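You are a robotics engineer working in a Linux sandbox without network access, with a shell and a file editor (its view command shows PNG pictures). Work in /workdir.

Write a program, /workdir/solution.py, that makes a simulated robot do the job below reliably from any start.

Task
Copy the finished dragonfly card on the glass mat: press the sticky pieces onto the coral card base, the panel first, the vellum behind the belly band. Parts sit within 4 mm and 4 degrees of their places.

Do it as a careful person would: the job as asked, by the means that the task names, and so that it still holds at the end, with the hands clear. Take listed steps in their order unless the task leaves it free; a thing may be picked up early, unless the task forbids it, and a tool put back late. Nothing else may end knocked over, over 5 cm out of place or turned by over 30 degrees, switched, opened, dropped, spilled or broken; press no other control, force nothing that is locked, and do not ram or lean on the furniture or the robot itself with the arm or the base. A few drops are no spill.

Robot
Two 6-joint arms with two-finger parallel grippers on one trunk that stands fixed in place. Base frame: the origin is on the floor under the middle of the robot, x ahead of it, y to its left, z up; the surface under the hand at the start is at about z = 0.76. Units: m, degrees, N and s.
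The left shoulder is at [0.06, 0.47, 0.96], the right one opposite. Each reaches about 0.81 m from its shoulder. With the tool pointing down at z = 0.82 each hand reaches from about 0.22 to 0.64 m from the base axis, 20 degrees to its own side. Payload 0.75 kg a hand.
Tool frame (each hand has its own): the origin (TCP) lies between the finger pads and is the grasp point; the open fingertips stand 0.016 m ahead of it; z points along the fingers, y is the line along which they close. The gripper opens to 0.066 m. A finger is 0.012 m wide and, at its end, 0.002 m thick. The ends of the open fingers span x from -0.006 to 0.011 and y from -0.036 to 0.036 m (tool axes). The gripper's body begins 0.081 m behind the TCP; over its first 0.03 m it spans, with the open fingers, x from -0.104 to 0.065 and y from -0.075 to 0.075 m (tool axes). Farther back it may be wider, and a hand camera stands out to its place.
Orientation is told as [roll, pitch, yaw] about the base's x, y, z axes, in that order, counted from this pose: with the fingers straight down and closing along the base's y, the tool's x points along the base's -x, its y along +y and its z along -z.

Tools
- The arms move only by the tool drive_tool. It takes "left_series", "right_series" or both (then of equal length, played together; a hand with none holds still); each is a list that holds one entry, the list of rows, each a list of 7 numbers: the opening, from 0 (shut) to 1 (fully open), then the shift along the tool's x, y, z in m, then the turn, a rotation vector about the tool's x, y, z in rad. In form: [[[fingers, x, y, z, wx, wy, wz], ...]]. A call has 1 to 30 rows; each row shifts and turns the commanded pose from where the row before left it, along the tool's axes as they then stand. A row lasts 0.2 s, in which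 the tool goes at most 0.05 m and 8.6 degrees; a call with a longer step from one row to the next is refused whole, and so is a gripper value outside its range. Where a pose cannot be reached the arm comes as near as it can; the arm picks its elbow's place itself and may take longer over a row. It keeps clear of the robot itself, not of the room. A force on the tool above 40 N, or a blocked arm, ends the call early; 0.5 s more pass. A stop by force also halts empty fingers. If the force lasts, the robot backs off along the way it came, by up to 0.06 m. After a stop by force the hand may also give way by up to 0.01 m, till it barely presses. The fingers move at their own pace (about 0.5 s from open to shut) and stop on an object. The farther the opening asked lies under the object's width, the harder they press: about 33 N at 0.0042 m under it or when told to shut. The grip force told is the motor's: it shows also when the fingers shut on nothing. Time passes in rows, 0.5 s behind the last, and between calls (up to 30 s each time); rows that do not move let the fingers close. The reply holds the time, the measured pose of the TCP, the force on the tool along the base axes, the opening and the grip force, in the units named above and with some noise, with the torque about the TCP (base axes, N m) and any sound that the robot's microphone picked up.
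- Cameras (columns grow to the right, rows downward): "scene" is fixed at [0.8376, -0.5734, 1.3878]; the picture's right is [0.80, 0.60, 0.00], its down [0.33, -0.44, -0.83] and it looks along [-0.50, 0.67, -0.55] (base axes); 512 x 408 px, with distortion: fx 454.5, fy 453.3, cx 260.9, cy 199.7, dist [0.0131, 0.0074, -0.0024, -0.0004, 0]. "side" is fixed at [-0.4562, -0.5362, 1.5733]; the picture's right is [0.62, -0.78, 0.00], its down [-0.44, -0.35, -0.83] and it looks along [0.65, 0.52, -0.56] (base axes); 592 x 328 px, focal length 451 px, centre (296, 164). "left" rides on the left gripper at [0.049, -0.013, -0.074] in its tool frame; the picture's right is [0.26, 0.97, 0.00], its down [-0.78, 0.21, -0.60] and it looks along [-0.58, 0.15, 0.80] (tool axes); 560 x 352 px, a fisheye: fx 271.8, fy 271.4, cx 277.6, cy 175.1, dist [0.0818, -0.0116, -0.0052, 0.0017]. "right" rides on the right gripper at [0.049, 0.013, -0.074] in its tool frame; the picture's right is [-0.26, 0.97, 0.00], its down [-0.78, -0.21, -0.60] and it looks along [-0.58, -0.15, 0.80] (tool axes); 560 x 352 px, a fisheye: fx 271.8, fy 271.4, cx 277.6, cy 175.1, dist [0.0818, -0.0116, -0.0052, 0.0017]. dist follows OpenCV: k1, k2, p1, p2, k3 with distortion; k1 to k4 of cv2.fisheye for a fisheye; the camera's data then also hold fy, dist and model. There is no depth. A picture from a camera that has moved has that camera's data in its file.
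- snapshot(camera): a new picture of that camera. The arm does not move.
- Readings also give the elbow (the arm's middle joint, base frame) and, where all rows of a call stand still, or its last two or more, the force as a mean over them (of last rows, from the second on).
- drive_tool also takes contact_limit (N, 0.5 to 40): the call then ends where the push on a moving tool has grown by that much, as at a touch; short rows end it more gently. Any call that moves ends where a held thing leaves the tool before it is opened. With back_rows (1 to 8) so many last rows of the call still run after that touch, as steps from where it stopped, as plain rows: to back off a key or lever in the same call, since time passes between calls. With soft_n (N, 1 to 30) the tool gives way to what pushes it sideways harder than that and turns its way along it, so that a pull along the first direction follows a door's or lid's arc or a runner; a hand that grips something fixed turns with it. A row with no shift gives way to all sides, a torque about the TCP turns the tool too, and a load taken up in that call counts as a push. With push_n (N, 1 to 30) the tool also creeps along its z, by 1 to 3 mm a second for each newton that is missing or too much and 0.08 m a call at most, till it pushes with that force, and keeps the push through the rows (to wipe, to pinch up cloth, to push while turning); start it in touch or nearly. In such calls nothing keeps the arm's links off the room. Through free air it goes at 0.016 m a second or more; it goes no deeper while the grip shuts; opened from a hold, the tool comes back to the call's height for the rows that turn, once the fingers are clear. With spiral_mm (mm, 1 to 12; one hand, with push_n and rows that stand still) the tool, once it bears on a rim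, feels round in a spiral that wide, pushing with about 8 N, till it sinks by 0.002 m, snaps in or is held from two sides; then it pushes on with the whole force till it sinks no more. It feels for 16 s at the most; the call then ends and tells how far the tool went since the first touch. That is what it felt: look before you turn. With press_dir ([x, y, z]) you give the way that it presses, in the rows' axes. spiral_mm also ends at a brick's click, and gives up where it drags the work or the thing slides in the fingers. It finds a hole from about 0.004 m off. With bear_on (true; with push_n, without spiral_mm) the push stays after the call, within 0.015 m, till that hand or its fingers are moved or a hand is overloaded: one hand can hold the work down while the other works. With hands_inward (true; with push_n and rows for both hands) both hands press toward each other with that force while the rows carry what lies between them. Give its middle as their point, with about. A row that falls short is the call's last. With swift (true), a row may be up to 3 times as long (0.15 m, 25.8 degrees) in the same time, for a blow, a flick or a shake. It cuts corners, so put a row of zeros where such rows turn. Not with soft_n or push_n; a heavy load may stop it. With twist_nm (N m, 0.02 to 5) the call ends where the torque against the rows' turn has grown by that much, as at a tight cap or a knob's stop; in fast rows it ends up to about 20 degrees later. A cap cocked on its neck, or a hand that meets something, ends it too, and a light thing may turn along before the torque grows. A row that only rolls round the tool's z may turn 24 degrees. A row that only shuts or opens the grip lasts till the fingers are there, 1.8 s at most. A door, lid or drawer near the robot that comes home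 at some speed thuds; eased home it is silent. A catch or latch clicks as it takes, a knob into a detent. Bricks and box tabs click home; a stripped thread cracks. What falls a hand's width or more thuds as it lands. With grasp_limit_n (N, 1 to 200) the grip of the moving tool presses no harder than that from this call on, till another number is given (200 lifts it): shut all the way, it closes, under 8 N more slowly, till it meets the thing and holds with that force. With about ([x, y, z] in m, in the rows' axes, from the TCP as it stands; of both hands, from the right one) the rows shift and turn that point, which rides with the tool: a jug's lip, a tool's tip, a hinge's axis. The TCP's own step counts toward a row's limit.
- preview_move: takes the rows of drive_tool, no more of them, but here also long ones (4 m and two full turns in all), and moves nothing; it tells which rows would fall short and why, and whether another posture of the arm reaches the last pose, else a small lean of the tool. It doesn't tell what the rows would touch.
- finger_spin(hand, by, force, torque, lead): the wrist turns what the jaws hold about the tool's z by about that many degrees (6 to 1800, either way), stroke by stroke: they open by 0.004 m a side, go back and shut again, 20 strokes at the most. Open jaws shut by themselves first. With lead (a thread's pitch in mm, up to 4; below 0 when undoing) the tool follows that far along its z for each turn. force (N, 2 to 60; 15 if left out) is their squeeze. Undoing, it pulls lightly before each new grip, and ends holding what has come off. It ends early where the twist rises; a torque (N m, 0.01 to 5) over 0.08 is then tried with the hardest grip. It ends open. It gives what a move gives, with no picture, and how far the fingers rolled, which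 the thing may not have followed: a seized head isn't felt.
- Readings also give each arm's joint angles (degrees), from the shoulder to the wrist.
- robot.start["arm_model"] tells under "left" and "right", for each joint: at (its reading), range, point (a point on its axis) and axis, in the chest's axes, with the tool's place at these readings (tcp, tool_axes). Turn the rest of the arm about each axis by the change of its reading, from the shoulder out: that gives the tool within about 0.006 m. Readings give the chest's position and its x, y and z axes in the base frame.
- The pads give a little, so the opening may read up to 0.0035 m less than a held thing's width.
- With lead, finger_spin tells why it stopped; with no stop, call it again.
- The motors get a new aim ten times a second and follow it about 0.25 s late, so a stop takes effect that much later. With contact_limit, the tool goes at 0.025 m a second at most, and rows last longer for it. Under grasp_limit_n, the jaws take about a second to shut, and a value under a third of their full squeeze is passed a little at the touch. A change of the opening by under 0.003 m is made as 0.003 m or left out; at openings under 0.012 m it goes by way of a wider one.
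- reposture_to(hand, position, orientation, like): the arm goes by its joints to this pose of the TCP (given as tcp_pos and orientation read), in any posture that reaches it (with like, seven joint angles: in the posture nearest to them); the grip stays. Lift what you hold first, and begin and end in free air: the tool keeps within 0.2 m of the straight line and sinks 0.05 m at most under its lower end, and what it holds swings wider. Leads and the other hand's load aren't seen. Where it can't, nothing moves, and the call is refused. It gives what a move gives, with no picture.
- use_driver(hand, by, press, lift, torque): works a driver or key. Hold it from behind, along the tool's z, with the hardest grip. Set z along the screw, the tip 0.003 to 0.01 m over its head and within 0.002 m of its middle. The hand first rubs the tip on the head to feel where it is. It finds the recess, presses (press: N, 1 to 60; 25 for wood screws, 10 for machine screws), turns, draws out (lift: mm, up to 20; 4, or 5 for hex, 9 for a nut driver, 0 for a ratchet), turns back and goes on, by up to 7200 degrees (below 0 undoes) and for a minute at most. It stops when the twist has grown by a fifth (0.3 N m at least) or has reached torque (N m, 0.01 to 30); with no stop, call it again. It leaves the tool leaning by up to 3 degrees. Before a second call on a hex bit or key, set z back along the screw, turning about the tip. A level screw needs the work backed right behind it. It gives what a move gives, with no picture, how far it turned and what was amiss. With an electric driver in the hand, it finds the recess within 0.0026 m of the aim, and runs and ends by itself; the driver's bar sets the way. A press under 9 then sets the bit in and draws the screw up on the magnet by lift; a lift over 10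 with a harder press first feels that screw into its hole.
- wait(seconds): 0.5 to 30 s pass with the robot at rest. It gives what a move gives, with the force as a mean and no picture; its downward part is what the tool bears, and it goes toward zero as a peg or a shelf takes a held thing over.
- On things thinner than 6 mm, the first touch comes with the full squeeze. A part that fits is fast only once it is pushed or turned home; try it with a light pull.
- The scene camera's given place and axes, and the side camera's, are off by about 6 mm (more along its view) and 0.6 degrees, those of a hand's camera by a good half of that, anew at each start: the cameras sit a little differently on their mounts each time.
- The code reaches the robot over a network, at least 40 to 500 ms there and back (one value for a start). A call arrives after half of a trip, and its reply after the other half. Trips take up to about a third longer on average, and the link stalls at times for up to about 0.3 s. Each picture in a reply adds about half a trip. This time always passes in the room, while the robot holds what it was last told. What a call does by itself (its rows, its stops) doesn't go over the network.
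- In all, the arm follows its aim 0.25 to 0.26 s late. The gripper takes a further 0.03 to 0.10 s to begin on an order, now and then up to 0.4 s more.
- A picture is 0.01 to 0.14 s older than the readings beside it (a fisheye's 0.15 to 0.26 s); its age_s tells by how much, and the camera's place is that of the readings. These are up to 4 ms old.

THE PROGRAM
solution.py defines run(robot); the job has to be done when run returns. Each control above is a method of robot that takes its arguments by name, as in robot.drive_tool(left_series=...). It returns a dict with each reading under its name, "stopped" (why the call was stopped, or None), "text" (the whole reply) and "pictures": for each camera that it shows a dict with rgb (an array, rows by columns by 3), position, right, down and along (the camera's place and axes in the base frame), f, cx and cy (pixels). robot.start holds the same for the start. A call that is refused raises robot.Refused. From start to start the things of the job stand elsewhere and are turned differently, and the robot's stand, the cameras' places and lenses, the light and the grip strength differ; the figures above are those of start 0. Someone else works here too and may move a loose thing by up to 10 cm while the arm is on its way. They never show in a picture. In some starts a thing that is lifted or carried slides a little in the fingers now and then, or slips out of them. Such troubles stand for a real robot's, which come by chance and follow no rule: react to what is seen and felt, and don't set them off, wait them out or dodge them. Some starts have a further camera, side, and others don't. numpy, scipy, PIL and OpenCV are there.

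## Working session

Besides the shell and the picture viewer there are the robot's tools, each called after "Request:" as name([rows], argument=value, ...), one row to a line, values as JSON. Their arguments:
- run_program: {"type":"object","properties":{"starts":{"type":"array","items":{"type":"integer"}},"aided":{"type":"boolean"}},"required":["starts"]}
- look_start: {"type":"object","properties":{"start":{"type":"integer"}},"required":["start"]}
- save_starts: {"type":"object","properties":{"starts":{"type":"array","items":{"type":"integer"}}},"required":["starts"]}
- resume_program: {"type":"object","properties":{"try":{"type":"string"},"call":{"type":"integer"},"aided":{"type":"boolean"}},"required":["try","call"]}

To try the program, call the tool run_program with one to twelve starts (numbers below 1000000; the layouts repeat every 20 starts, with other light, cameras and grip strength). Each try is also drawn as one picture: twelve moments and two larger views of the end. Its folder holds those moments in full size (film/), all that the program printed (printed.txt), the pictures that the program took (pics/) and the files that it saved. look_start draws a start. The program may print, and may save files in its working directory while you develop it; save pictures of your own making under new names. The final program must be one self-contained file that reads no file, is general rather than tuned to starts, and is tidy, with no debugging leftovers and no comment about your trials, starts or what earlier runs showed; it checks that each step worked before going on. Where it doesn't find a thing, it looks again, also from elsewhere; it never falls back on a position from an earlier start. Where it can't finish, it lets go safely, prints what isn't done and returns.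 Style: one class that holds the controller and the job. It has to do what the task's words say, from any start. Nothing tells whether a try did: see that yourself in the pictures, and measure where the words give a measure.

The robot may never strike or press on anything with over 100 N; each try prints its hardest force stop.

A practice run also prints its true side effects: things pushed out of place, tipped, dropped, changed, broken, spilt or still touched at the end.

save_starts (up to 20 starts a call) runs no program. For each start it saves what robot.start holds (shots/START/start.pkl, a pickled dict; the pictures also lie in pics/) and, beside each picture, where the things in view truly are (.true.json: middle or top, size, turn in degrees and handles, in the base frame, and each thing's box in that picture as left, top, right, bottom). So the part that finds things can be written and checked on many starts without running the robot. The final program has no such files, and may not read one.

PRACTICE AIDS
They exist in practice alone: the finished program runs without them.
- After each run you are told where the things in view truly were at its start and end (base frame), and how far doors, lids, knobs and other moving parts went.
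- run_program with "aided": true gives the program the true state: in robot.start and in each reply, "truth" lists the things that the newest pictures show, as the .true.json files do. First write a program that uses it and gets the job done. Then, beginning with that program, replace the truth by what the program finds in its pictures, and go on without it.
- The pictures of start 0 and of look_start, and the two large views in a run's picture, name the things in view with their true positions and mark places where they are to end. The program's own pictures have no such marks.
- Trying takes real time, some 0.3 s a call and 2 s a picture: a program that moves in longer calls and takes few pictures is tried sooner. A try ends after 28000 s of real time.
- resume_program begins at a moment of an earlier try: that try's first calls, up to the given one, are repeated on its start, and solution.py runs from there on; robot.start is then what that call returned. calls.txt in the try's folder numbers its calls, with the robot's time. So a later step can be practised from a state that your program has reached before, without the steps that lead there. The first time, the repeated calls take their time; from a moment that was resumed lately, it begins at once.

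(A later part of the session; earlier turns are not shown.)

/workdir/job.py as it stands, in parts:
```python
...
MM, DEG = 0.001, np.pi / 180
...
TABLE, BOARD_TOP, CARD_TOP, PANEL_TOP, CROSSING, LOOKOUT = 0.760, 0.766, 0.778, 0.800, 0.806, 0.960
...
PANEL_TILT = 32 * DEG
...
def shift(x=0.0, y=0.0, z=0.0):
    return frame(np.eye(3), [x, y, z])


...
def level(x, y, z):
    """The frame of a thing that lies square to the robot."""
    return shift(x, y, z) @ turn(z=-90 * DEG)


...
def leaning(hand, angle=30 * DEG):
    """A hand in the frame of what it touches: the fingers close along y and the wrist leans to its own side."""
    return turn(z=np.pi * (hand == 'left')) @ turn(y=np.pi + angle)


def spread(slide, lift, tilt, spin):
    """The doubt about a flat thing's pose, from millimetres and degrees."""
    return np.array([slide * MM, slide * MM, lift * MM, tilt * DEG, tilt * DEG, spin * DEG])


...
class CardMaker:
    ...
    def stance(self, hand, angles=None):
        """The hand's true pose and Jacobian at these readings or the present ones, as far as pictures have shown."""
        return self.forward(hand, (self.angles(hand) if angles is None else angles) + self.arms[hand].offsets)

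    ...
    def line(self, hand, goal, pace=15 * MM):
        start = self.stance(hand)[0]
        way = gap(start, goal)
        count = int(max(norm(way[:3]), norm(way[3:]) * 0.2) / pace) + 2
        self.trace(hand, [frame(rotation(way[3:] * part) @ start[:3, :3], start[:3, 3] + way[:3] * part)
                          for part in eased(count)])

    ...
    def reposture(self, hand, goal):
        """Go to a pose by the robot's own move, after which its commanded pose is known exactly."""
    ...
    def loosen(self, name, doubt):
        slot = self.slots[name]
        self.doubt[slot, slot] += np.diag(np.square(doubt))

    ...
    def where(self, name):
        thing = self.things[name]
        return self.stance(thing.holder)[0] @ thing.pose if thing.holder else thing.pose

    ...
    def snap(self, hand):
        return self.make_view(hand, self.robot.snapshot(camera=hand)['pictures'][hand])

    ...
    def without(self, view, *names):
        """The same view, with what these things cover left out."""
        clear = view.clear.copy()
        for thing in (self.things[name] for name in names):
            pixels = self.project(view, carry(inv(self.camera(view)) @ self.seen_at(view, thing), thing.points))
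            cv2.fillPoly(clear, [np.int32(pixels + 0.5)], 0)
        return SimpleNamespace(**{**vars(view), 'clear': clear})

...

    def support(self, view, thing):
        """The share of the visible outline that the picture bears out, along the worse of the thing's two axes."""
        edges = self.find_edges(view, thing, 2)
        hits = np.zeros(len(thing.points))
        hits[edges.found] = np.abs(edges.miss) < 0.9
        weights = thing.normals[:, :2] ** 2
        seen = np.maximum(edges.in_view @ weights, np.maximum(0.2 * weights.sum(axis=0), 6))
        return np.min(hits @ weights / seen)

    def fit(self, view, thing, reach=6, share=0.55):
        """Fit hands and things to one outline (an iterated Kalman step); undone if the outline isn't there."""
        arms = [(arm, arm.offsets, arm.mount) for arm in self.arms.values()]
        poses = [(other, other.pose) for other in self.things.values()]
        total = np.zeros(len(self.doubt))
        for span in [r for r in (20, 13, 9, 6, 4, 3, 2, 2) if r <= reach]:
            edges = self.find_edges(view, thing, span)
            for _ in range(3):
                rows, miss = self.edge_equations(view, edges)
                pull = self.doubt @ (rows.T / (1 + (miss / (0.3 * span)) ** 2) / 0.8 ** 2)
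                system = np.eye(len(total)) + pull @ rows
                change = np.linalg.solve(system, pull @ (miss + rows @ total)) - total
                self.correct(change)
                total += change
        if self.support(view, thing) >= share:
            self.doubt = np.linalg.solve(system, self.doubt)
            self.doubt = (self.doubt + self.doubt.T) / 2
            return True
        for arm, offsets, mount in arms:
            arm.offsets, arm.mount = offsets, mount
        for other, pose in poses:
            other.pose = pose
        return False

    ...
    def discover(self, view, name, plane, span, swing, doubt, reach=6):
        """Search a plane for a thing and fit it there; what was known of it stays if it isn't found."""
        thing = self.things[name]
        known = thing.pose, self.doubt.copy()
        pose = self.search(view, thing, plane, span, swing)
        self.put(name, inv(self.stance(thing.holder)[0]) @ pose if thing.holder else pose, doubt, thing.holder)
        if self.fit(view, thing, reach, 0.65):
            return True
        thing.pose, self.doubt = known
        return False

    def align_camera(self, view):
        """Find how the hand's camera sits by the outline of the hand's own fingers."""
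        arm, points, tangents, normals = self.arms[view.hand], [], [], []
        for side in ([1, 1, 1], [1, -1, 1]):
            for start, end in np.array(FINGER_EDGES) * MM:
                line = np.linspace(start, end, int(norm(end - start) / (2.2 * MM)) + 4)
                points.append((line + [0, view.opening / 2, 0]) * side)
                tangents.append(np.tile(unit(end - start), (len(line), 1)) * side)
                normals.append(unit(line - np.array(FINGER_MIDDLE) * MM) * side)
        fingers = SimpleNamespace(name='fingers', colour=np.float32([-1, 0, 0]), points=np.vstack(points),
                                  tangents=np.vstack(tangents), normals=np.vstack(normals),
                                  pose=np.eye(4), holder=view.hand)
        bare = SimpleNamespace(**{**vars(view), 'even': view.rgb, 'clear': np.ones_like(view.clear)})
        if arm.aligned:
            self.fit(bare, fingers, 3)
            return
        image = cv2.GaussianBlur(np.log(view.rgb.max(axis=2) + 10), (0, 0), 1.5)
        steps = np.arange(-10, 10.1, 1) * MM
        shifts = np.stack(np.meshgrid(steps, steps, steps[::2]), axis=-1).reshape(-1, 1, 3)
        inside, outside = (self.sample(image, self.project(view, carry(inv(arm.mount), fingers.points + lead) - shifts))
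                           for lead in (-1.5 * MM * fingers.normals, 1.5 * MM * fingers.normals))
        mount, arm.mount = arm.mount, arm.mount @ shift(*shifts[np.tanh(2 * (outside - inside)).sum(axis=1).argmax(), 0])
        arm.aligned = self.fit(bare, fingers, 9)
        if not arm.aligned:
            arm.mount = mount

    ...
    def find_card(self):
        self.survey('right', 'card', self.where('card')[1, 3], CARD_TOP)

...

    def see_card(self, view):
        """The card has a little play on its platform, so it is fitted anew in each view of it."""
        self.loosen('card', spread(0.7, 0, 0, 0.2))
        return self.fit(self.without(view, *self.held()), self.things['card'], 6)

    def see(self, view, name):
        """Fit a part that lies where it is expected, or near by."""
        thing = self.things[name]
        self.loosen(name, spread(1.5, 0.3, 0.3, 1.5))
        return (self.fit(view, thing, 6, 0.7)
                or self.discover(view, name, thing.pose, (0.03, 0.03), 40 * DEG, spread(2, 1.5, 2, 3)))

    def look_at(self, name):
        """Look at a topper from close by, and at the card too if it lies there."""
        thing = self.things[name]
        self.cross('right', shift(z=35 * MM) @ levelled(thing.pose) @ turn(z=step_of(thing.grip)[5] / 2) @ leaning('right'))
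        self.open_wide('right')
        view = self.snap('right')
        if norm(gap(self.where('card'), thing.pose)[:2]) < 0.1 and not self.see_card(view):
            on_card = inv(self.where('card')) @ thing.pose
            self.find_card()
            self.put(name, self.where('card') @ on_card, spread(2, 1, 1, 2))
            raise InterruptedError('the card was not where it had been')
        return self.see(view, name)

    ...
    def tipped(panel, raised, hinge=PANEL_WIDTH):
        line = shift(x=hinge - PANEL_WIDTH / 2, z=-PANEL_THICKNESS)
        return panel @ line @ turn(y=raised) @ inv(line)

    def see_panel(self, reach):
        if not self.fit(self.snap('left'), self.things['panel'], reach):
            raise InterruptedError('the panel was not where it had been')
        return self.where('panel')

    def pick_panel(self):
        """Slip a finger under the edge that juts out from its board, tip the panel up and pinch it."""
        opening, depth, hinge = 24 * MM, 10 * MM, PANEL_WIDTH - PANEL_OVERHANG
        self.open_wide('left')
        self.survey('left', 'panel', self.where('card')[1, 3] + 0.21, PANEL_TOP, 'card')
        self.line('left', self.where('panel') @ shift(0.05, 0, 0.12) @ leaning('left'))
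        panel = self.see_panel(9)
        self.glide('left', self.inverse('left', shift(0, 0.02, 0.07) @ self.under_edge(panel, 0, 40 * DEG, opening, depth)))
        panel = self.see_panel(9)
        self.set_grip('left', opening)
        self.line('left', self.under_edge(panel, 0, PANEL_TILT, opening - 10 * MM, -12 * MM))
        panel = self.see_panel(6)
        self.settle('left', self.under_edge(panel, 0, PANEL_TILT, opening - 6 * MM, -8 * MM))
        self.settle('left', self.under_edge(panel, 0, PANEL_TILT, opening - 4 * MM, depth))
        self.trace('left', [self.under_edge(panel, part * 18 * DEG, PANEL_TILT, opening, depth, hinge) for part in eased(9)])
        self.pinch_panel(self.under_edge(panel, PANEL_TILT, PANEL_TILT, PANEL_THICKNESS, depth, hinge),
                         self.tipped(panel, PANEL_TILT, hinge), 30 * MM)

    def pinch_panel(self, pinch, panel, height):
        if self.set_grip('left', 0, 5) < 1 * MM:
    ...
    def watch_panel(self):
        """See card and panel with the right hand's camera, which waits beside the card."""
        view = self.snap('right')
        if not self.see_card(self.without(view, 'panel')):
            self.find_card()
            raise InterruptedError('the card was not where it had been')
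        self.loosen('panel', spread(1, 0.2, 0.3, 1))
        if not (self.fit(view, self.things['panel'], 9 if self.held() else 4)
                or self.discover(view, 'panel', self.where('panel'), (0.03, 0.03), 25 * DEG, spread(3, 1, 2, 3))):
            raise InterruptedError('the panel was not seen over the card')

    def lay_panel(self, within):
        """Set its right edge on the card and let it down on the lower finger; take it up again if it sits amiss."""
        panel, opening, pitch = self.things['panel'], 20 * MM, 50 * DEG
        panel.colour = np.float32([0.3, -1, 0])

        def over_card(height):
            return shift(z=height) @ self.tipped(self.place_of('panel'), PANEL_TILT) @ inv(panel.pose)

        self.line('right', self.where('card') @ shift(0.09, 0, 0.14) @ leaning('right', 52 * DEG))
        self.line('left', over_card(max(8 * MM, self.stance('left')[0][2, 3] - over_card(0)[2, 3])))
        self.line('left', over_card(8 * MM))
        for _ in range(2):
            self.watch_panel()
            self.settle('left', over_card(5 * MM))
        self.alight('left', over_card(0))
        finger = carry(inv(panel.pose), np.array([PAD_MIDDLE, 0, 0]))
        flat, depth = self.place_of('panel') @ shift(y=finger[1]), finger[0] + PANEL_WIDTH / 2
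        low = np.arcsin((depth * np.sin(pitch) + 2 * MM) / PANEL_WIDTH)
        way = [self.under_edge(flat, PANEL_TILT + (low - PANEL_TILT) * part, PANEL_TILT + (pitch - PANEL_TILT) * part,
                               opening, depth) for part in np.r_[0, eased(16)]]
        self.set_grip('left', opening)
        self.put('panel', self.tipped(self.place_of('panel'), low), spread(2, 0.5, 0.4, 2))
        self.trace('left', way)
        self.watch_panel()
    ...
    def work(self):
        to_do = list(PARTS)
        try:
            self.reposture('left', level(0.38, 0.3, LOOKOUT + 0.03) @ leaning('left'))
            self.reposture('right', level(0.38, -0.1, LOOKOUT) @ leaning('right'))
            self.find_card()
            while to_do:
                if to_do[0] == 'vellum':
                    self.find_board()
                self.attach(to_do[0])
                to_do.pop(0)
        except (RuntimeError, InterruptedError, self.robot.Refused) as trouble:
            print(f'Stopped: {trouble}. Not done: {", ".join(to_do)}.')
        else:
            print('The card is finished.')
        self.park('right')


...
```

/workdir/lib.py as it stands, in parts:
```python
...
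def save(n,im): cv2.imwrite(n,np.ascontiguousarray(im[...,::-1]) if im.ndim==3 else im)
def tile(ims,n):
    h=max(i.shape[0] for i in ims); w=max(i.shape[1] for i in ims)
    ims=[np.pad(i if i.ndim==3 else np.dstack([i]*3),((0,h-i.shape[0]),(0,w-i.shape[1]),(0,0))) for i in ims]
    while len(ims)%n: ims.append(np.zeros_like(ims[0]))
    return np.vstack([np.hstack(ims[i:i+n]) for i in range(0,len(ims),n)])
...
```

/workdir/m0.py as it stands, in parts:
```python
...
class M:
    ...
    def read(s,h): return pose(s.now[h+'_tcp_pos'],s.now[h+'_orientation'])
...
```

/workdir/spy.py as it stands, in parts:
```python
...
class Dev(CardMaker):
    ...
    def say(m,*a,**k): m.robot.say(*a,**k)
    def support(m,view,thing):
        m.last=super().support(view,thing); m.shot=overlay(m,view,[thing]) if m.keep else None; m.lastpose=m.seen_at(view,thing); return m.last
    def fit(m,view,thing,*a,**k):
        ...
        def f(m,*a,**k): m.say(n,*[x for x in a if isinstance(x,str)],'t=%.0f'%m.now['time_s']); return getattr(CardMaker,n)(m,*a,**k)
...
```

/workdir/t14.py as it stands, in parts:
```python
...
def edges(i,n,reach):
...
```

```bash
cd /workdir && cut -c1-170 runs/033*/notes.txt; cat > sheet.py <<'EOF'
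import sys,glob,cv2,lib
run=sys.argv[1]; k=float(sys.argv[2]); n=int(sys.argv[3]); pats=sys.argv[4:] or ['o*']
fs=[f for p in pats for f in sorted(glob.glob(f'runs/{run}*/{p}.png')+glob.glob(f'runs/{run}*/{p}.jpg'))]
ims=[lib.lab(cv2.resize(cv2.imread(f)[...,::-1],None,fx=k,fy=k,interpolation=cv2.INTER_AREA),f.split('/')[1].replace('start','s')+' '+f.split('/')[-1][:-4]) for f in fs]
lib.save('v/a.png',lib.tile(ims,n)); print(len(fs))
EOF
python3 sheet.py 033 0.5 3 'o0[0-3]*'
```

```text
2 survey right card t=4
4   fit r fingers ok 0.62 [389.9 -30.2 957.7 -179.9 -29.8 89.9] d [-0.0 0.0 0.0 0.0 0.0 -0.0] 
4   fit r card ok 1.00 [379.8 95.1 778.0 -0.0 0.0 -89.0] d [4.9 3.8 0.0 -0.0 0.0 1.0] T[0.385, 0.1, 0.777] -90.0 t0
4 attach panel t=7
4 pick_panel t=7
4 survey left panel card t=7
6   fit l fingers ok 0.77 [391.6 335.2 961.1 -179.8 -29.7 -90.3] d [-0.0 0.0 0.0 -0.0 0.0 0.0] 
6   fit l panel ok 0.98 [369.4 288.5 800.0 0.0 0.0 -93.7] d [3.2 -6.4 -0.0 0.0 0.0 1.7] T[0.377, 0.284, 0.799] -90.0 t0
8   fit l panel ok 0.99 [379.5 278.1 800.0 -0.0 -0.0 -91.0] d [9.8 10.7 0.0 -0.0 -0.0 2.7] T[0.377, 0.284, 0.799] -90.0 t0
11   fit l panel ok 1.00 [379.3 278.6 800.0 -0.0 -0.0 -90.9] d [-0.5 -0.2 0.0 -0.0 -0.0 0.0] T[0.377, 0.284, 0.799] -90.0 t0
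12   grip l 24.0 -> 0.0238 0.0
14   fit l panel ok 0.73 [379.3 278.2 800.0 -0.0 -0.0 -91.0] d [0.3 -0.0 0.0 -0.0 0.0 -0.1] T[0.377, 0.284, 0.799] -90.0 t0
22   grip l 0.0 -> 0.0023 32.9
24   grip l 0.0 -> 0.0013 15.6
24 lay_panel t=57
28   fit r card FAIL 0.08 [384.3 98.1 778.0 -0.0 0.0 -90.2] d [-2.9 4.5 -0.0 0.0 -0.0 -1.2] T[0.385, 0.1, 0.777] -90.0 t0
28 survey right card t=67
30   fit r fingers ok 0.72 [389.6 65.2 963.4 179.9 -30.1 90.0] d [0.1 -0.0 0.0 0.0 0.0 -0.0] 
30   fit r card FAIL 0.14 [386.9 -37.5 778.0 -0.0 -0.0 -87.9] d [-9.4 -0.7 0.0 -0.0 -0.0 -0.4] T[0.385, 0.1, 0.777] -90.0 t0
32   fit r fingers ok 0.59 [392.1 -36.3 954.3 -179.9 -29.6 89.9] d [0.0 -0.0 0.0 0.0 0.0 0.0] 
32   fit r card FAIL 0.31 [381.2 94.8 778.0 -0.0 -0.0 -89.4] d [-1.6 -0.8 0.0 -0.0 -0.0 0.6] T[0.385, 0.1, 0.777] -90.0 t0
34   fit r fingers ok 0.66 [387.2 90.4 968.3 179.8 -30.3 90.2] d [-0.0 0.0 0.0 -0.0 -0.0 -0.0] 
34   fit r card FAIL 0.42 [404.2 -44.9 778.0 -0.0 0.0 -88.4] d [-0.8 8.2 0.0 -0.0 0.0 -0.9] T[0.385, 0.1, 0.777] -90.0 t0
36   fit r fingers ok 0.55 [451.1 35.1 953.7 -179.7 -29.7 90.1] d [0.0 -0.0 0.0 0.0 0.0 0.0] 
36   fit r card ok 0.81 [382.4 92.3 778.0 0.0 -0.0 -88.4] d [-1.2 -1.6 -0.0 0.0 -0.0 -0.9] T[0.385, 0.1, 0.777] -90.0 t0
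36 RECOVER the card was not where it had been
37   grip r 73.9 -> 0.0659 0.0
38 lay_panel t=87
42   fit r card FAIL 0.00 [382.0 91.6 778.0 0.0 0.0 -88.3] d [0.7 -0.3 -0.0 0.0 0.0 0.1] T[0.385, 0.1, 0.777] -90.0 t0
42 survey right card t=94
44   fit r fingers ok 0.75 [390.4 61.0 948.9 -178.8 -29.1 89.4] d [-0.0 0.0 -0.0 -0.0 -0.0 -0.0] 
44   fit r card FAIL 0.13 [373.5 -52.5 778.0 0.0 0.0 -88.5] d [4.5 -6.7 -0.0 0.0 0.0 -1.0] T[0.385, 0.1, 0.777] -90.0 t0
46   fit r fingers ok 0.58 [389.9 -37.5 962.2 179.5 -30.3 90.2] d [0.0 -0.0 -0.0 0.0 0.0 0.0] 
46   fit r card FAIL 0.14 [372.9 -50.3 778.0 0.0 0.0 -88.5] d [2.1 -9.2 -0.0 0.0 0.0 -1.0] T[0.385, 0.1, 0.777] -90.0 t0
48   fit r fingers ok 0.66 [389.9 88.8 965.1 179.7 -30.1 89.8] d [-0.0 0.0 0.0 -0.0 0.0 -0.0] 
48   fit r card FAIL 0.23 [389.9 94.9 778.0 -0.0 0.0 -86.9] d [-0.6 5.9 0.0 -0.0 0.0 0.6] T[0.385, 0.1, 0.777] -90.0 t0
50   fit r fingers ok 0.57 [449.6 32.3 955.7 -179.7 -29.7 89.9] d [0.0 0.0 -0.0 -0.0 -0.0 -0.0] 
50   fit r card FAIL 0.33 [401.0 -69.9 778.0 0.0 0.0 -90.6] d [21.6 -14.0 -0.0 0.0 0.0 -3.1] T[0.385, 0.1, 0.777] -90.0 t0
52   fit r fingers FAIL 0.49 [329.0 91.6 959.5 -179.9 -30.3 90.2] d [0.0 0.0 -0.0 -0.0 0.0 0.0] 
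52   fit r card FAIL 0.31 [384.0 96.2 778.0 -0.0 -0.0 -88.8] d [-0.2 2.0 -0.0 -0.0 -0.0 1.2] T[0.385, 0.1, 0.777] -90.0 t0
54   fit r fingers ok 0.69 [391.6 -136.5 963.3 179.7 -30.1 90.3] d [-0.0 -0.0 0.0 0.0 -0.0 0.0] 
54   fit r card FAIL 0.07 [349.1 -50.8 778.0 -0.0 -0.0 -89.8] d [1.2 -0.8 -0.0 -0.0 -0.0 2.7] T[0.385, 0.1, 0.777] -90.0 t0
56   fit r fingers ok 0.70 [389.5 89.7 955.2 -179.5 -29.6 89.7] d [-0.0 0.0 -0.0 -0.0 -0.0 -0.0] 
56   fit r card FAIL 0.08 [391.5 93.9 778.0 -0.0 0.0 -86.6] d [0.4 7.4 0.0 -0.0 0.0 0.9] T[0.385, 0.1, 0.777] -90.0 t0
56 park right t=123
16
```

View /workdir/v/a.png

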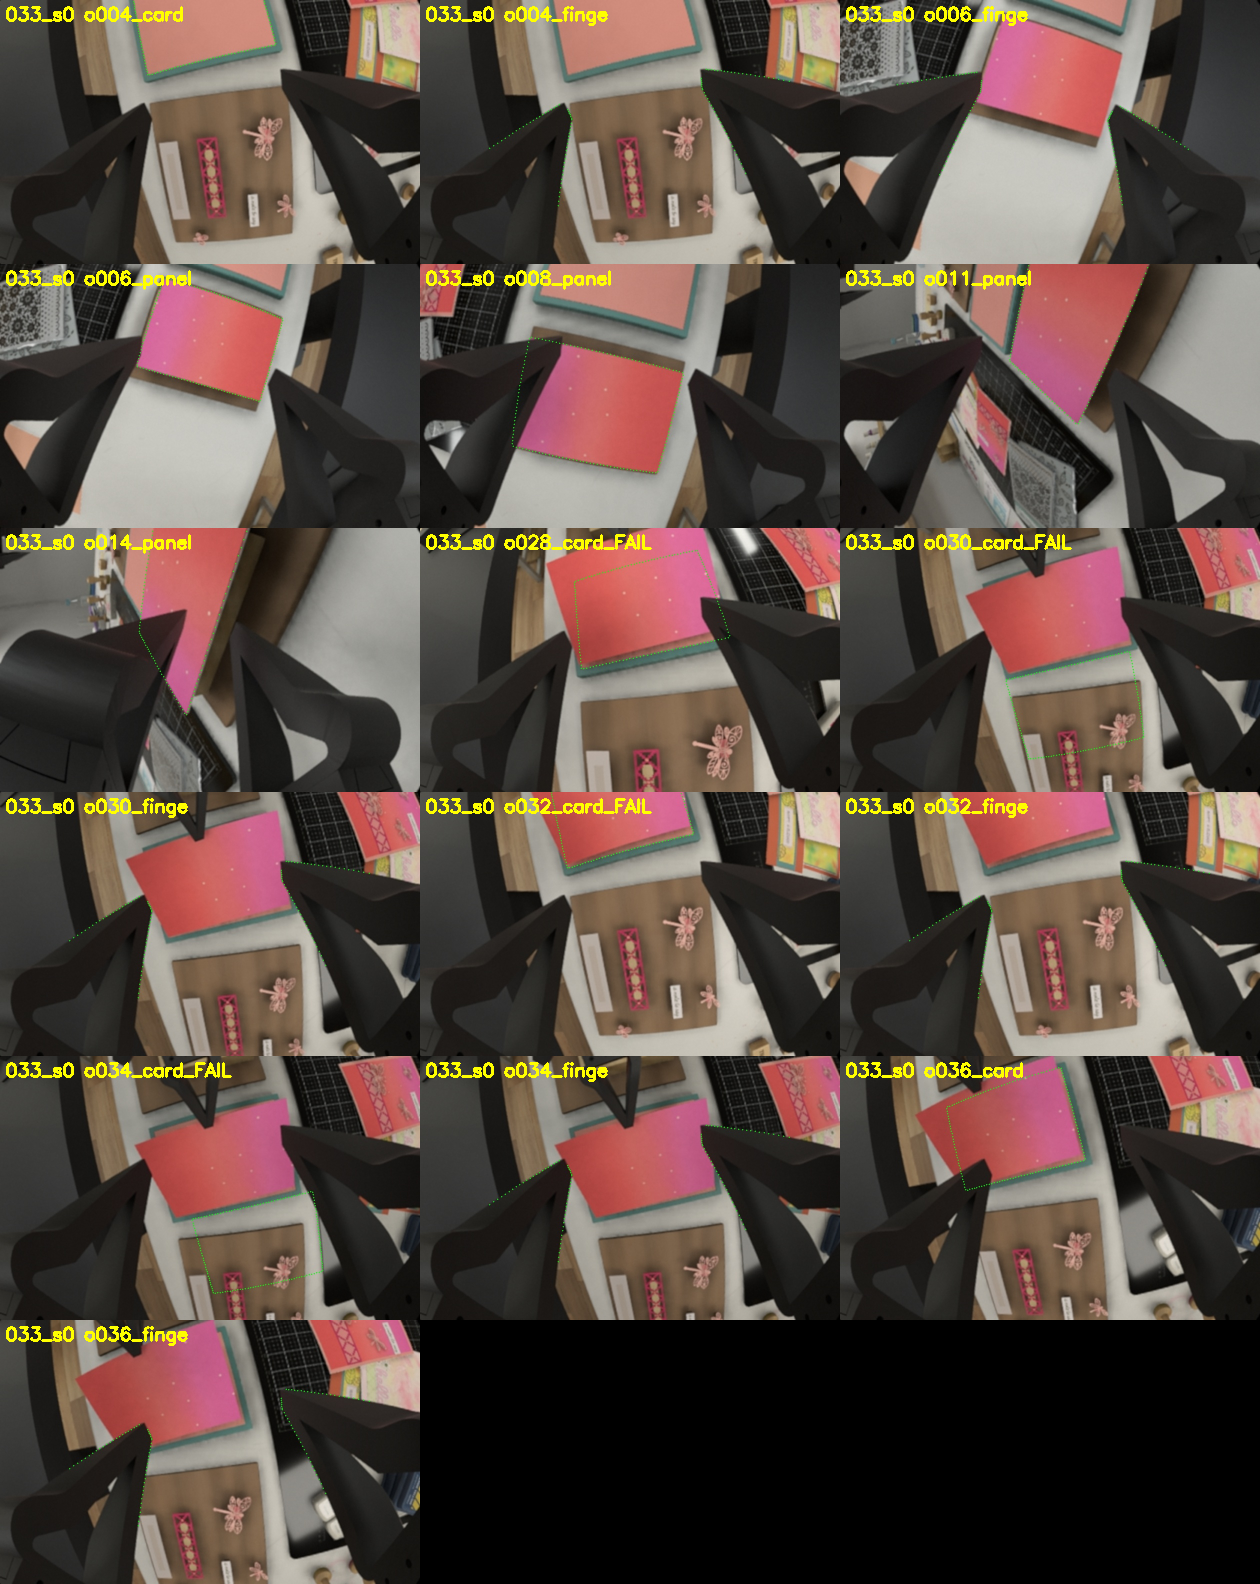

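```bash
cd /workdir && python3 - <<'E'
s=open('job.py').read()
def rep(a,b,c=1):
    global s
    assert s.count(a)>=1,a
    assert c==0 or s.count(a)==c,(s.count(a),a)
    s=s.replace(a,b)
rep('''    def support(self, view, thing):
        """The share of the visible outline that the picture bears out, along the worse of the thing's two axes."""''','''    def support(self, view, thing, whole):
        """The share of the visible outline that the picture bears out, along the worse of the thing's two axes.

        Unless the whole pose is asked for, an axis whose edges are out of sight is left out.
        """''')
rep('''        seen = np.maximum(edges.in_view @ weights, np.maximum(0.2 * weights.sum(axis=0), 6))
        return np.min(hits @ weights / seen)
''','''        seen, least = edges.in_view @ weights, np.maximum(0.2 * weights.sum(axis=0), 6)
        shares = hits @ weights / np.maximum(seen, least)
        return shares[whole | (seen >= least)].min(initial=shares.max())
''')
rep("def fit(self, view, thing, reach=6, share=0.55):","def fit(self, view, thing, reach=6, share=0.55, whole=False):")
rep("if self.support(view, thing) >= share:","if self.support(view, thing, whole) >= share:")
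rep("if self.fit(view, thing, reach, 0.65):","if self.fit(view, thing, reach, 0.65, whole=True):")
rep("self.fit(bare, fingers, 3)","self.fit(bare, fingers, 3, 0.45)")
rep("self.fit(bare, fingers, 9)","self.fit(bare, fingers, 9, 0.45)")
rep("return (self.fit(view, thing, 6, 0.7)","return (self.fit(view, thing, 6, 0.7, whole=True)")
rep('''    def see_card(self, view):''','''    def see_card(self, view, reach=6):''')
rep("self.things['card'], 6)","self.things['card'], reach)")
rep('''        if not self.fit(self.snap('left'), self.things['panel'], reach):
            raise InterruptedError('the panel was not where it had been')
''','''        view = self.snap('left')
        if not self.fit(view, self.things['panel'], reach):
            raise InterruptedError('the panel was not where it had been')
        if reach > 9:
            self.see_card(self.without(view, 'panel'), reach)
''')
rep('''        self.line('left', self.where('panel') @ shift(0.05, 0, 0.12) @ leaning('left'))
        panel = self.see_panel(9)''','''        self.line('left', self.where('panel') @ shift(0.06, 0, 0.14) @ leaning('left'))
        panel = self.see_panel(13)''')
rep('''                         self.tipped(panel, PANEL_TILT, hinge), 30 * MM)
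''','''                         self.tipped(panel, PANEL_TILT, hinge), 30 * MM)
        self.things['panel'].taken_at = self.stance('left')[0]
''')
rep('''        view = self.snap('right')
        if not self.see_card(self.without(view, 'panel')):
            self.find_card()
            raise InterruptedError('the card was not where it had been')
        self.loosen('panel', spread(1, 0.2, 0.3, 1))''','''        view = self.snap('right')
        self.loosen('panel', spread(1, 0.2, 0.3, 1))''')
rep('''            raise InterruptedError('the panel was not seen over the card')
''','''            raise InterruptedError('the panel was not seen over the card')
        if not self.see_card(self.without(view, 'panel'), 4):
            raise InterruptedError('the card was not where it had been')
''')
rep('''        self.line('right', self.where('card') @ shift(0.09, 0, 0.14) @ leaning('right', 52 * DEG))
        self.line('left', over_card(max(8 * MM, self.stance('left')[0][2, 3] - over_card(0)[2, 3])))
''','''        self.line('right', self.where('card') @ shift(0.09, 0, 0.14) @ leaning('right', 52 * DEG))
        if not self.see_card(self.without(self.snap('right'), 'panel'), 9):
            self.line('left', shift(z=panel.taken_at[2, 3] - self.stance('left')[0][2, 3]) @ self.stance('left')[0])
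            self.line('left', panel.taken_at)
            self.find_card()
            return
        self.line('left', over_card(max(8 * MM, self.stance('left')[0][2, 3] - over_card(0)[2, 3])))
''')
rep("self.reposture('right', level(0.38, -0.1, LOOKOUT) @ leaning('right'))","self.reposture('right', level(0.39, -0.03, LOOKOUT) @ leaning('right'))")
open('job.py','w').write(s)
s=open('spy.py').read()
rep("def support(m,view,thing):","def support(m,view,thing,whole):"); rep("super().support(view,thing)","super().support(view,thing,whole)")
open('spy.py','w').write(s)
E
cat > rep.py <<'EOF'
import sys
def edit(path,*pairs):
    s=open(path).read()
    for a,b in zip(pairs[::2],pairs[1::2]):
        assert s.count(a)==1,(s.count(a),a)
        s=s.replace(a,b)
    open(path,'w').write(s)
EOF
cat job.py spy.py > solution.py
```

```text
(no output)
```

Request:
run_program(starts=[0], aided=true)

```text
start 0: the program ran to its end; ended at 583 s after 254 calls; force stops 0; side effects: none; picture: runs/034_start0/film.png
truly, at the start (base frame, m): embossed coral panel middle [0.377, 0.284, 0.799], turned -90.0 degrees; vellum strip middle [0.296, -0.127, 0.782], turned -95.0 degrees; pearled belly band middle [0.351, -0.132, 0.783], turned -95.0 degrees; sentiment label middle [0.401, -0.192, 0.783], turned -95.0 degrees; die-cut butterfly middle [0.312, -0.227, 0.784], turned -95.0 degrees; small dragonfly middle [0.45, -0.194, 0.784], turned -95.0 degrees; large dragonfly middle [0.432, -0.088, 0.784], turned -95.0 degrees; topper board middle [0.371, -0.134, 0.771], turned -95.0 degrees; coral card base middle [0.385, 0.1, 0.777], turned -90.0 degrees; card platform middle [0.385, 0.1, 0.769], turned -90.0 degrees; yellow blending tool middle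 [0.56, -0.255, 0.796], turned -90.0 degrees; pink dye pad lid middle [0.586, -0.105, 0.778], turned -67.0 degrees; pink dye ink pad middle [0.586, -0.105, 0.773], turned -67.0 degrees; coral dye pad lid middle [0.602, -0.143, 0.778], turned -67.0 degrees; panel board middle [0.377, 0.284, 0.779], turned -90.0 degrees; coral dye ink pad middle [0.602, -0.143, 0.773], turned -67.0 degrees
truly, at the end (base frame, m): embossed coral panel middle [0.384, 0.1, 0.779], turned -89.0 degrees; vellum strip middle [0.326, 0.125, 0.78], turned 85.0 degrees; pearled belly band middle [0.345, -0.16, 0.783], turned -91.0 degrees; sentiment label middle [0.399, -0.216, 0.783], turned -91.0 degrees; die-cut butterfly middle [0.313, -0.258, 0.784], turned -91.0 degrees; small dragonfly middle [0.448, -0.215, 0.784], turned -91.0 degrees; large dragonfly middle [0.422, -0.11, 0.784], turned -91.0 degrees; topper board middle [0.365, -0.161, 0.771], turned -91.0 degrees; panel board middle [0.377, 0.284, 0.779], turned -90.0 degrees; pink dye pad lid middle [0.586, -0.105, 0.778], turned -67.0 degrees; coral card base middle [0.384, 0.099, 0.777], turned -90.0 degrees; pink dye ink pad middle [0.586, -0.105, 0.773], turned -67.0 degrees; card platform middle [0.385, 0.1, 0.769], turned -90.0 degrees; yellow blending tool middle [0.56, -0.255, 0.796], turned -90.0 degrees; coral dye pad lid middle [0.602, -0.143, 0.778], turned -67.0 degrees; coral dye ink pad middle [0.602, -0.143, 0.773], turned -67.0 degrees
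truly, parts that move: leaf folder flap turns from 0 (shut) to 178 (open) degrees: -0 at the start, -0 to -0 on the way, -0 at the end; orange card flap turns from 0 (shut) to 178 (open) degrees: -0 at the start, -0 to -0 on the way, -0 at the end; peach card blank front turns from 0 (shut) to 178 (open) degrees: 2.4 at the start, 2.4 to 2.4 on the way, 2.4 at the end
Working on the vellum: stopped in row 11 (right hand): the held thing left the tool; the commanded pose is now the measured one.
Working on the vellum: stopped in row 10 (right hand): the held thing left the tool; the commanded pose is now the measured one.
148 TRUTH MOVED topper board [0.371, -0.138, 0.771] -94.0 [0.365, -0.161, 0.771] -91.0
Working on the vellum: stopped in row 8 (right hand): the held thing left the tool; the commanded pose is now the measured one.
Working on the vellum: the fingers missed the vellum.
Working on the vellum: the fingers missed the vellum.
Working on the vellum: the fingers missed the vellum.
Working on the vellum: stopped in row 12 (right hand): the held thing left the tool; the commanded pose is now the measured one.
Stopped: the vellum could not be brought to its place. Not done: vellum, band, large dragonfly, label, small dragonfly, butterfly.
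255 calls 582.5 s
```

```bash
cd /workdir && cut -c1-160 runs/034*/notes.txt | sed -n 1,110p; python3 sheet.py 034 0.45 4 'o*vell*'
```

```text
2 survey right card t=4
4   fit r fingers ok 0.62 [391.0 -30.8 958.1 179.9 -29.6 90.1] d [0.0 -0.0 0.0 0.0 -0.0 0.0] 
4   fit r card ok 1.00 [379.8 94.1 778.0 -0.0 0.0 -89.1] d [5.9 3.8 0.0 -0.0 0.0 0.9] T[0.385, 0.1, 0.777] -90.0 t0
4 attach panel t=6
4 pick_panel t=6
4 survey left panel card t=6
6   fit l fingers ok 0.77 [391.0 334.7 961.0 -179.8 -29.7 -90.4] d [0.0 -0.0 -0.0 -0.0 -0.0 -0.0] 
6   fit l panel ok 0.94 [369.8 288.5 800.0 0.0 0.0 -93.7] d [4.1 -5.8 -0.0 0.0 0.0 1.6] T[0.377, 0.284, 0.799] -90.0 t0
8   fit l panel ok 1.00 [379.4 278.2 800.0 -0.0 -0.0 -90.8] d [9.7 10.2 0.0 -0.0 -0.0 2.9] T[0.377, 0.284, 0.799] -90.0 t0
8   fit l card ok 1.00 [385.1 95.4 778.0 -0.0 -0.0 -90.6] d [-1.3 5.3 -0.0 -0.0 -0.0 -1.5] T[0.385, 0.1, 0.777] -90.0 t0
11   fit l panel ok 1.00 [378.3 279.3 800.0 -0.0 -0.0 -90.7] d [-1.0 -1.4 0.0 -0.0 -0.0 -0.1] T[0.377, 0.284, 0.799] -90.0 t0
12   grip l 24.0 -> 0.0238 0.0
14   fit l panel ok 0.98 [379.2 279.1 800.1 -0.0 -0.0 -90.6] d [0.2 0.8 0.0 -0.0 0.0 0.1] T[0.377, 0.284, 0.799] -90.0 t0
24   grip l 0.0 -> 0.0027 6.9
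26   grip l 0.0 -> 0.0013 14.6
26 lay_panel t=60
28   fit r card ok 1.00 [386.7 97.8 777.9 -0.0 0.0 -90.1] d [-1.5 2.1 -0.0 -0.0 0.0 0.5] T[0.385, 0.1, 0.777] -90.0 t0
31   fit r panel ok 0.79 [388.3 86.8 818.8 -0.6 32.5 -89.7] d [1.2 2.0 0.2 -0.4 0.6 0.5] T[0.386, 0.09, 0.819] -89.0 t32
31   fit r card ok 1.00 [386.9 98.2 777.9 -0.0 0.0 -90.0] d [-0.2 0.1 0.0 -0.0 -0.0 0.0] T[0.385, 0.1, 0.777] -90.0 t0
38   fit r panel ok 0.78 [387.9 86.9 817.8 0.0 32.2 -90.1] d [0.1 -0.3 0.0 -0.1 0.2 -0.2] T[0.385, 0.09, 0.819] -89.0 t31
38   fit r card ok 1.00 [387.1 98.1 777.9 -0.0 0.0 -90.0] d [0.1 0.2 -0.0 -0.0 0.0 0.0] T[0.385, 0.1, 0.777] -90.0 t0
43   alight 3 [-1.1 0.7 -0.9 0.1 0.2 -0.4]
44   grip l 20.0 -> 0.0203 0.0
46   fit r panel ok 0.85 [388.2 97.8 785.4 -0.4 4.1 -88.8] d [-0.1 1.1 1.2 -0.5 0.1 1.2] T[0.384, 0.101, 0.783] -89.0 t5
46   fit r card ok 1.00 [388.2 97.5 777.9 0.0 -0.0 -89.8] d [0.6 0.3 -0.0 0.0 -0.0 0.1] T[0.385, 0.1, 0.777] -90.0 t0
46  in_place panel True [-0.5 -0.1 5.6 -0.4 4.2 1.0]
47   grip r 0.0 -> 0.0 4.2
52   alight 4 [-0.1 -0.8 -0.5 -0.2 -0.3 0.8]
54   bear 2 [-0.8 -2.0 -3.9 -0.3 0.2 -0.1] z 0.4 None
57 park left t=133
63   grip r 66.0 -> 0.0657 0.1
64   fit r card ok 1.00 [386.6 98.4 777.9 0.0 -0.0 -90.0] d [-0.9 -1.6 -0.0 0.0 -0.0 -0.2] T[0.385, 0.1, 0.777] -90.0 t0
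64   fit r panel FAIL 0.50 [390.1 98.3 779.7 0.2 0.1 -89.3] d [-0.7 1.9 -0.2 0.2 0.1 0.5] T[0.385, 0.1, 0.779] -89.0 t0
64   fit r panel ok 0.93 [386.0 98.3 779.7 0.2 0.1 -89.2] d [-0.8 -0.2 -0.2 0.2 0.1 0.5] T[0.385, 0.1, 0.779] -89.0 t0
64 press panel t=151
65   grip r 0.0 -> 0.0 8.1
71   alight 5 [0.6 -0.1 0.6 -0.1 -0.0 0.6]
73   bear 8 [0.6 -0.8 -0.9 -0.7 -1.1 0.7] z 2.5 [-2.67, -0.21, 18.7]
76   alight 0 [0.9 -2.0 7.1 2.3 -2.4 -0.4]
78   bear 8 [0.5 -3.8 -7.6 -1.7 -1.2 0.6] z 2.6 [0.75, 4.45, 14.39]
88   alight 7 [0.0 0.4 0.4 0.3 -0.6 0.5]
90   bear 8 [0.2 -0.6 -0.6 -0.5 -0.9 0.6] z 2.4 [1.56, 6.06, 19.86]
95   grip r 66.0 -> 0.0659 0.1
96   fit r card ok 0.93 [386.1 97.8 777.9 0.0 -0.0 -89.9] d [0.4 -0.5 0.0 -0.0 -0.0 0.1] T[0.385, 0.099, 0.777] -90.0 t0
96   fit r panel ok 0.99 [385.5 97.9 779.7 0.2 0.2 -89.2] d [0.5 -0.6 0.1 -0.1 0.0 0.1] T[0.384, 0.099, 0.779] -89.0 t0
96  in_place panel True [-0.1 -0.7 -0.2 0.2 0.2 0.8]
96 survey right board t=226
98   fit r fingers ok 0.73 [392.5 -170.2 964.5 179.0 -30.3 90.3] d [-0.0 -0.0 0.1 0.0 -0.0 0.0] 
98   fit r board ok 0.98 [374.0 -134.9 766.0 0.0 -0.0 -95.4] d [-1.2 -0.1 -0.0 0.0 -0.0 -0.2] T[0.371, -0.134, 0.771] -95.0 t0
98 attach vellum t=232
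98 find_topper vellum t=232
100   fit r vellum ok 1.00 [298.9 -128.6 782.6 -0.1 -0.1 -95.3] d [0.8 -0.3 0.5 -0.1 -0.1 0.1] T[0.296, -0.127, 0.782] -95.0 t0
100  in_place vellum False [226.7 -43.6 2.2 -0.1 -0.1 -5.4]
100 pick vellum t=236
101   grip r 45.0 -> 0.0448 0.1
103   fit r vellum ok 1.00 [299.1 -128.5 782.7 -0.1 -0.2 -95.3] d [-0.1 0.2 0.1 -0.0 -0.1 0.0] T[0.296, -0.127, 0.782] -95.0 t0
111   alight 8 [-0.4 -0.5 -0.2 -0.6 -0.3 0.0]
112   grip r 0.0 -> 0.0268 3.1
113 STOPPED stopped in row 11 (right hand): the held thing left the tool; the commanded pose is now the measured one
113 RECOVER stopped in row 11 (right hand): the held thing left the tool; the commanded pose is now the measured one
114   grip r 11.2 -> 0.011 0.1
115 find_topper vellum t=274
117   grip r 66.0 -> 0.0659 0.0
118   fit r vellum FAIL 0.00 [298.8 -127.3 782.5 -0.0 -0.1 -94.7] d [-0.0 -1.2 0.3 -0.0 -0.1 0.8] T[0.296, -0.131, 0.782] -95.0 t0
118   fit r vellum ok 1.00 [298.1 -132.7 781.7 -1.6 -0.1 -94.6] d [-0.1 0.1 -0.5 -1.6 -0.1 0.8] T[0.296, -0.131, 0.782] -95.0 t0
118  in_place vellum False [230.9 -44.4 1.3 -1.6 -0.1 -4.7]
118 pick vellum t=278
119   grip r 45.0 -> 0.045 0.1
121   fit r vellum ok 1.00 [298.5 -132.6 781.9 -1.8 -0.3 -94.7] d [-0.2 0.4 0.2 -0.2 -0.2 -0.0] T[0.296, -0.131, 0.782] -95.0 t0
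127   alight 6 [-0.2 0.1 -0.1 -0.1 -0.5 0.4]
128   grip r 0.0 -> 0.0268 3.7
129 STOPPED stopped in row 10 (right hand): the held thing left the tool; the commanded pose is now the measured one
129 RECOVER stopped in row 10 (right hand): the held thing left the tool; the commanded pose is now the measured one
130   grip r 10.9 -> 0.011 0.0
131 find_topper vellum t=314
133   grip r 66.0 -> 0.0655 0.1
134   fit r vellum FAIL 0.00 [299.4 -127.1 782.4 -0.0 -0.1 -94.4] d [-0.0 -0.9 0.2 -0.0 -0.1 1.0] T[0.296, -0.133, 0.782] -94.0 t0
134   fit r vellum ok 1.00 [298.6 -134.9 781.6 -1.7 -0.3 -94.4] d [-0.6 0.5 -0.6 -1.7 -0.3 1.1] T[0.296, -0.133, 0.782] -94.0 t0
134  in_place vellum False [233.2 -43.8 1.2 -1.7 -0.2 -4.5]
134 pick vellum t=317
135   grip r 45.0 -> 0.0445 0.1
137   fit r vellum ok 1.00 [298.8 -134.8 781.8 -1.8 -0.4 -94.4] d [-0.1 0.1 0.2 -0.1 -0.1 -0.0] T[0.296, -0.133, 0.782] -94.0 t0
146   alight 9 [-0.3 -2.9 -2.0 -0.7 0.0 -0.3]
147   grip r 0.0 -> 0.0268 3.1
148 TRUTH MOVED topper board [0.371, -0.138, 0.771] -94.0 [0.365, -0.161, 0.771] -91.0
148 lay vellum t=356
150   fit r card ok 1.00 [386.5 98.9 777.9 0.0 -0.0 -90.1] d [-0.5 0.3 -0.0 0.0 0.0 -0.1] T[0.385, 0.099, 0.777] -90.0 t0
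152   fit r card ok 1.00 [386.9 99.0 777.9 0.0 -0.0 -90.1] d [-0.1 0.4 -0.0 0.0 0.0 -0.0] T[0.385, 0.099, 0.777] -90.0 t0
162   alight 10 [-0.1 -0.8 -1.4 0.2 -0.1 -0.7]
163   grip r 35.0 -> 0.0348 0.1
164 find_topper vellum t=394
167   grip r 66.0 -> 0.0657 0.1
168   fit r card ok 0.89 [386.1 99.1 777.9 0.0 -0.0 -90.1] d [-0.1 -0.8 -0.0 0.0 0.0 0.0] T[0.385, 0.099, 0.777] -90.0 t0
168   fit r vellum FAIL 0.58 [342.6 96.3 780.8 -0.0 -0.1 -90.8] d [1.9 -0.4 0.5 -0.0 -0.1 -0.0] T[0.342, 0.126, 0.779] 89.0 t180
168   fit r vellum ok 1.00 [343.2 125.9 780.7 -0.0 -0.2 -90.8] d [-1.1 -0.2 0.4 -0.0 -0.2 -0.0] T[0.342, 0.126, 0.779] 89.0 t180
168  in_place vellum False [-27.0 1.0 0.4 -0.0 -0.2 -0.8]
168 pick vellum t=400
169   grip r 37.0 -> 0.0369 0.1
171   fit r vellum ok 1.00 [343.2 125.9 780.8 -0.0 -0.3 -90.9] d [0.0 -0.0 0.0 -0.0 -0.1 -0.0] T[0.342, 0.126, 0.779] 89.0 t180
179   alight 8 [-1.0 0.4 0.7 0.7 0.2 0.5]
180   grip r 0.0 -> 0.0268 3.4
181 STOPPED stopped in row 8 (right hand): the held thing left the tool; the commanded pose is now the measured one
181 RECOVER stopped in row 8 (right hand): the held thing left the tool; the commanded pose is now the measured one
182   grip r 8.0 -> 0.008 0.0
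183 find_topper vellum t=433
185   grip r 66.0 -> 0.0659 0.1
186   fit r card ok 0.92 [385.8 98.7 777.9 0.0 -0.0 -90.1] d [0.1 -0.4 -0.0 0.0 -0.0 -0.1] T[0.384, 0.099, 0.777] -90.0 t0
186   fit r vellum ok 1.00 [341.9 124.9 779.7 -1.3 -0.6 -90.5] d [2.3 -1.2 1.3 -1.3 -0.6 -0.1] T[0.34, 0.126, 0.78] 90.0 t180
186  in_place vellum False [-26.0 -0.0 -0.6 -1.3 -0.6 -0.4]
186 pick vellum t=436
20
```

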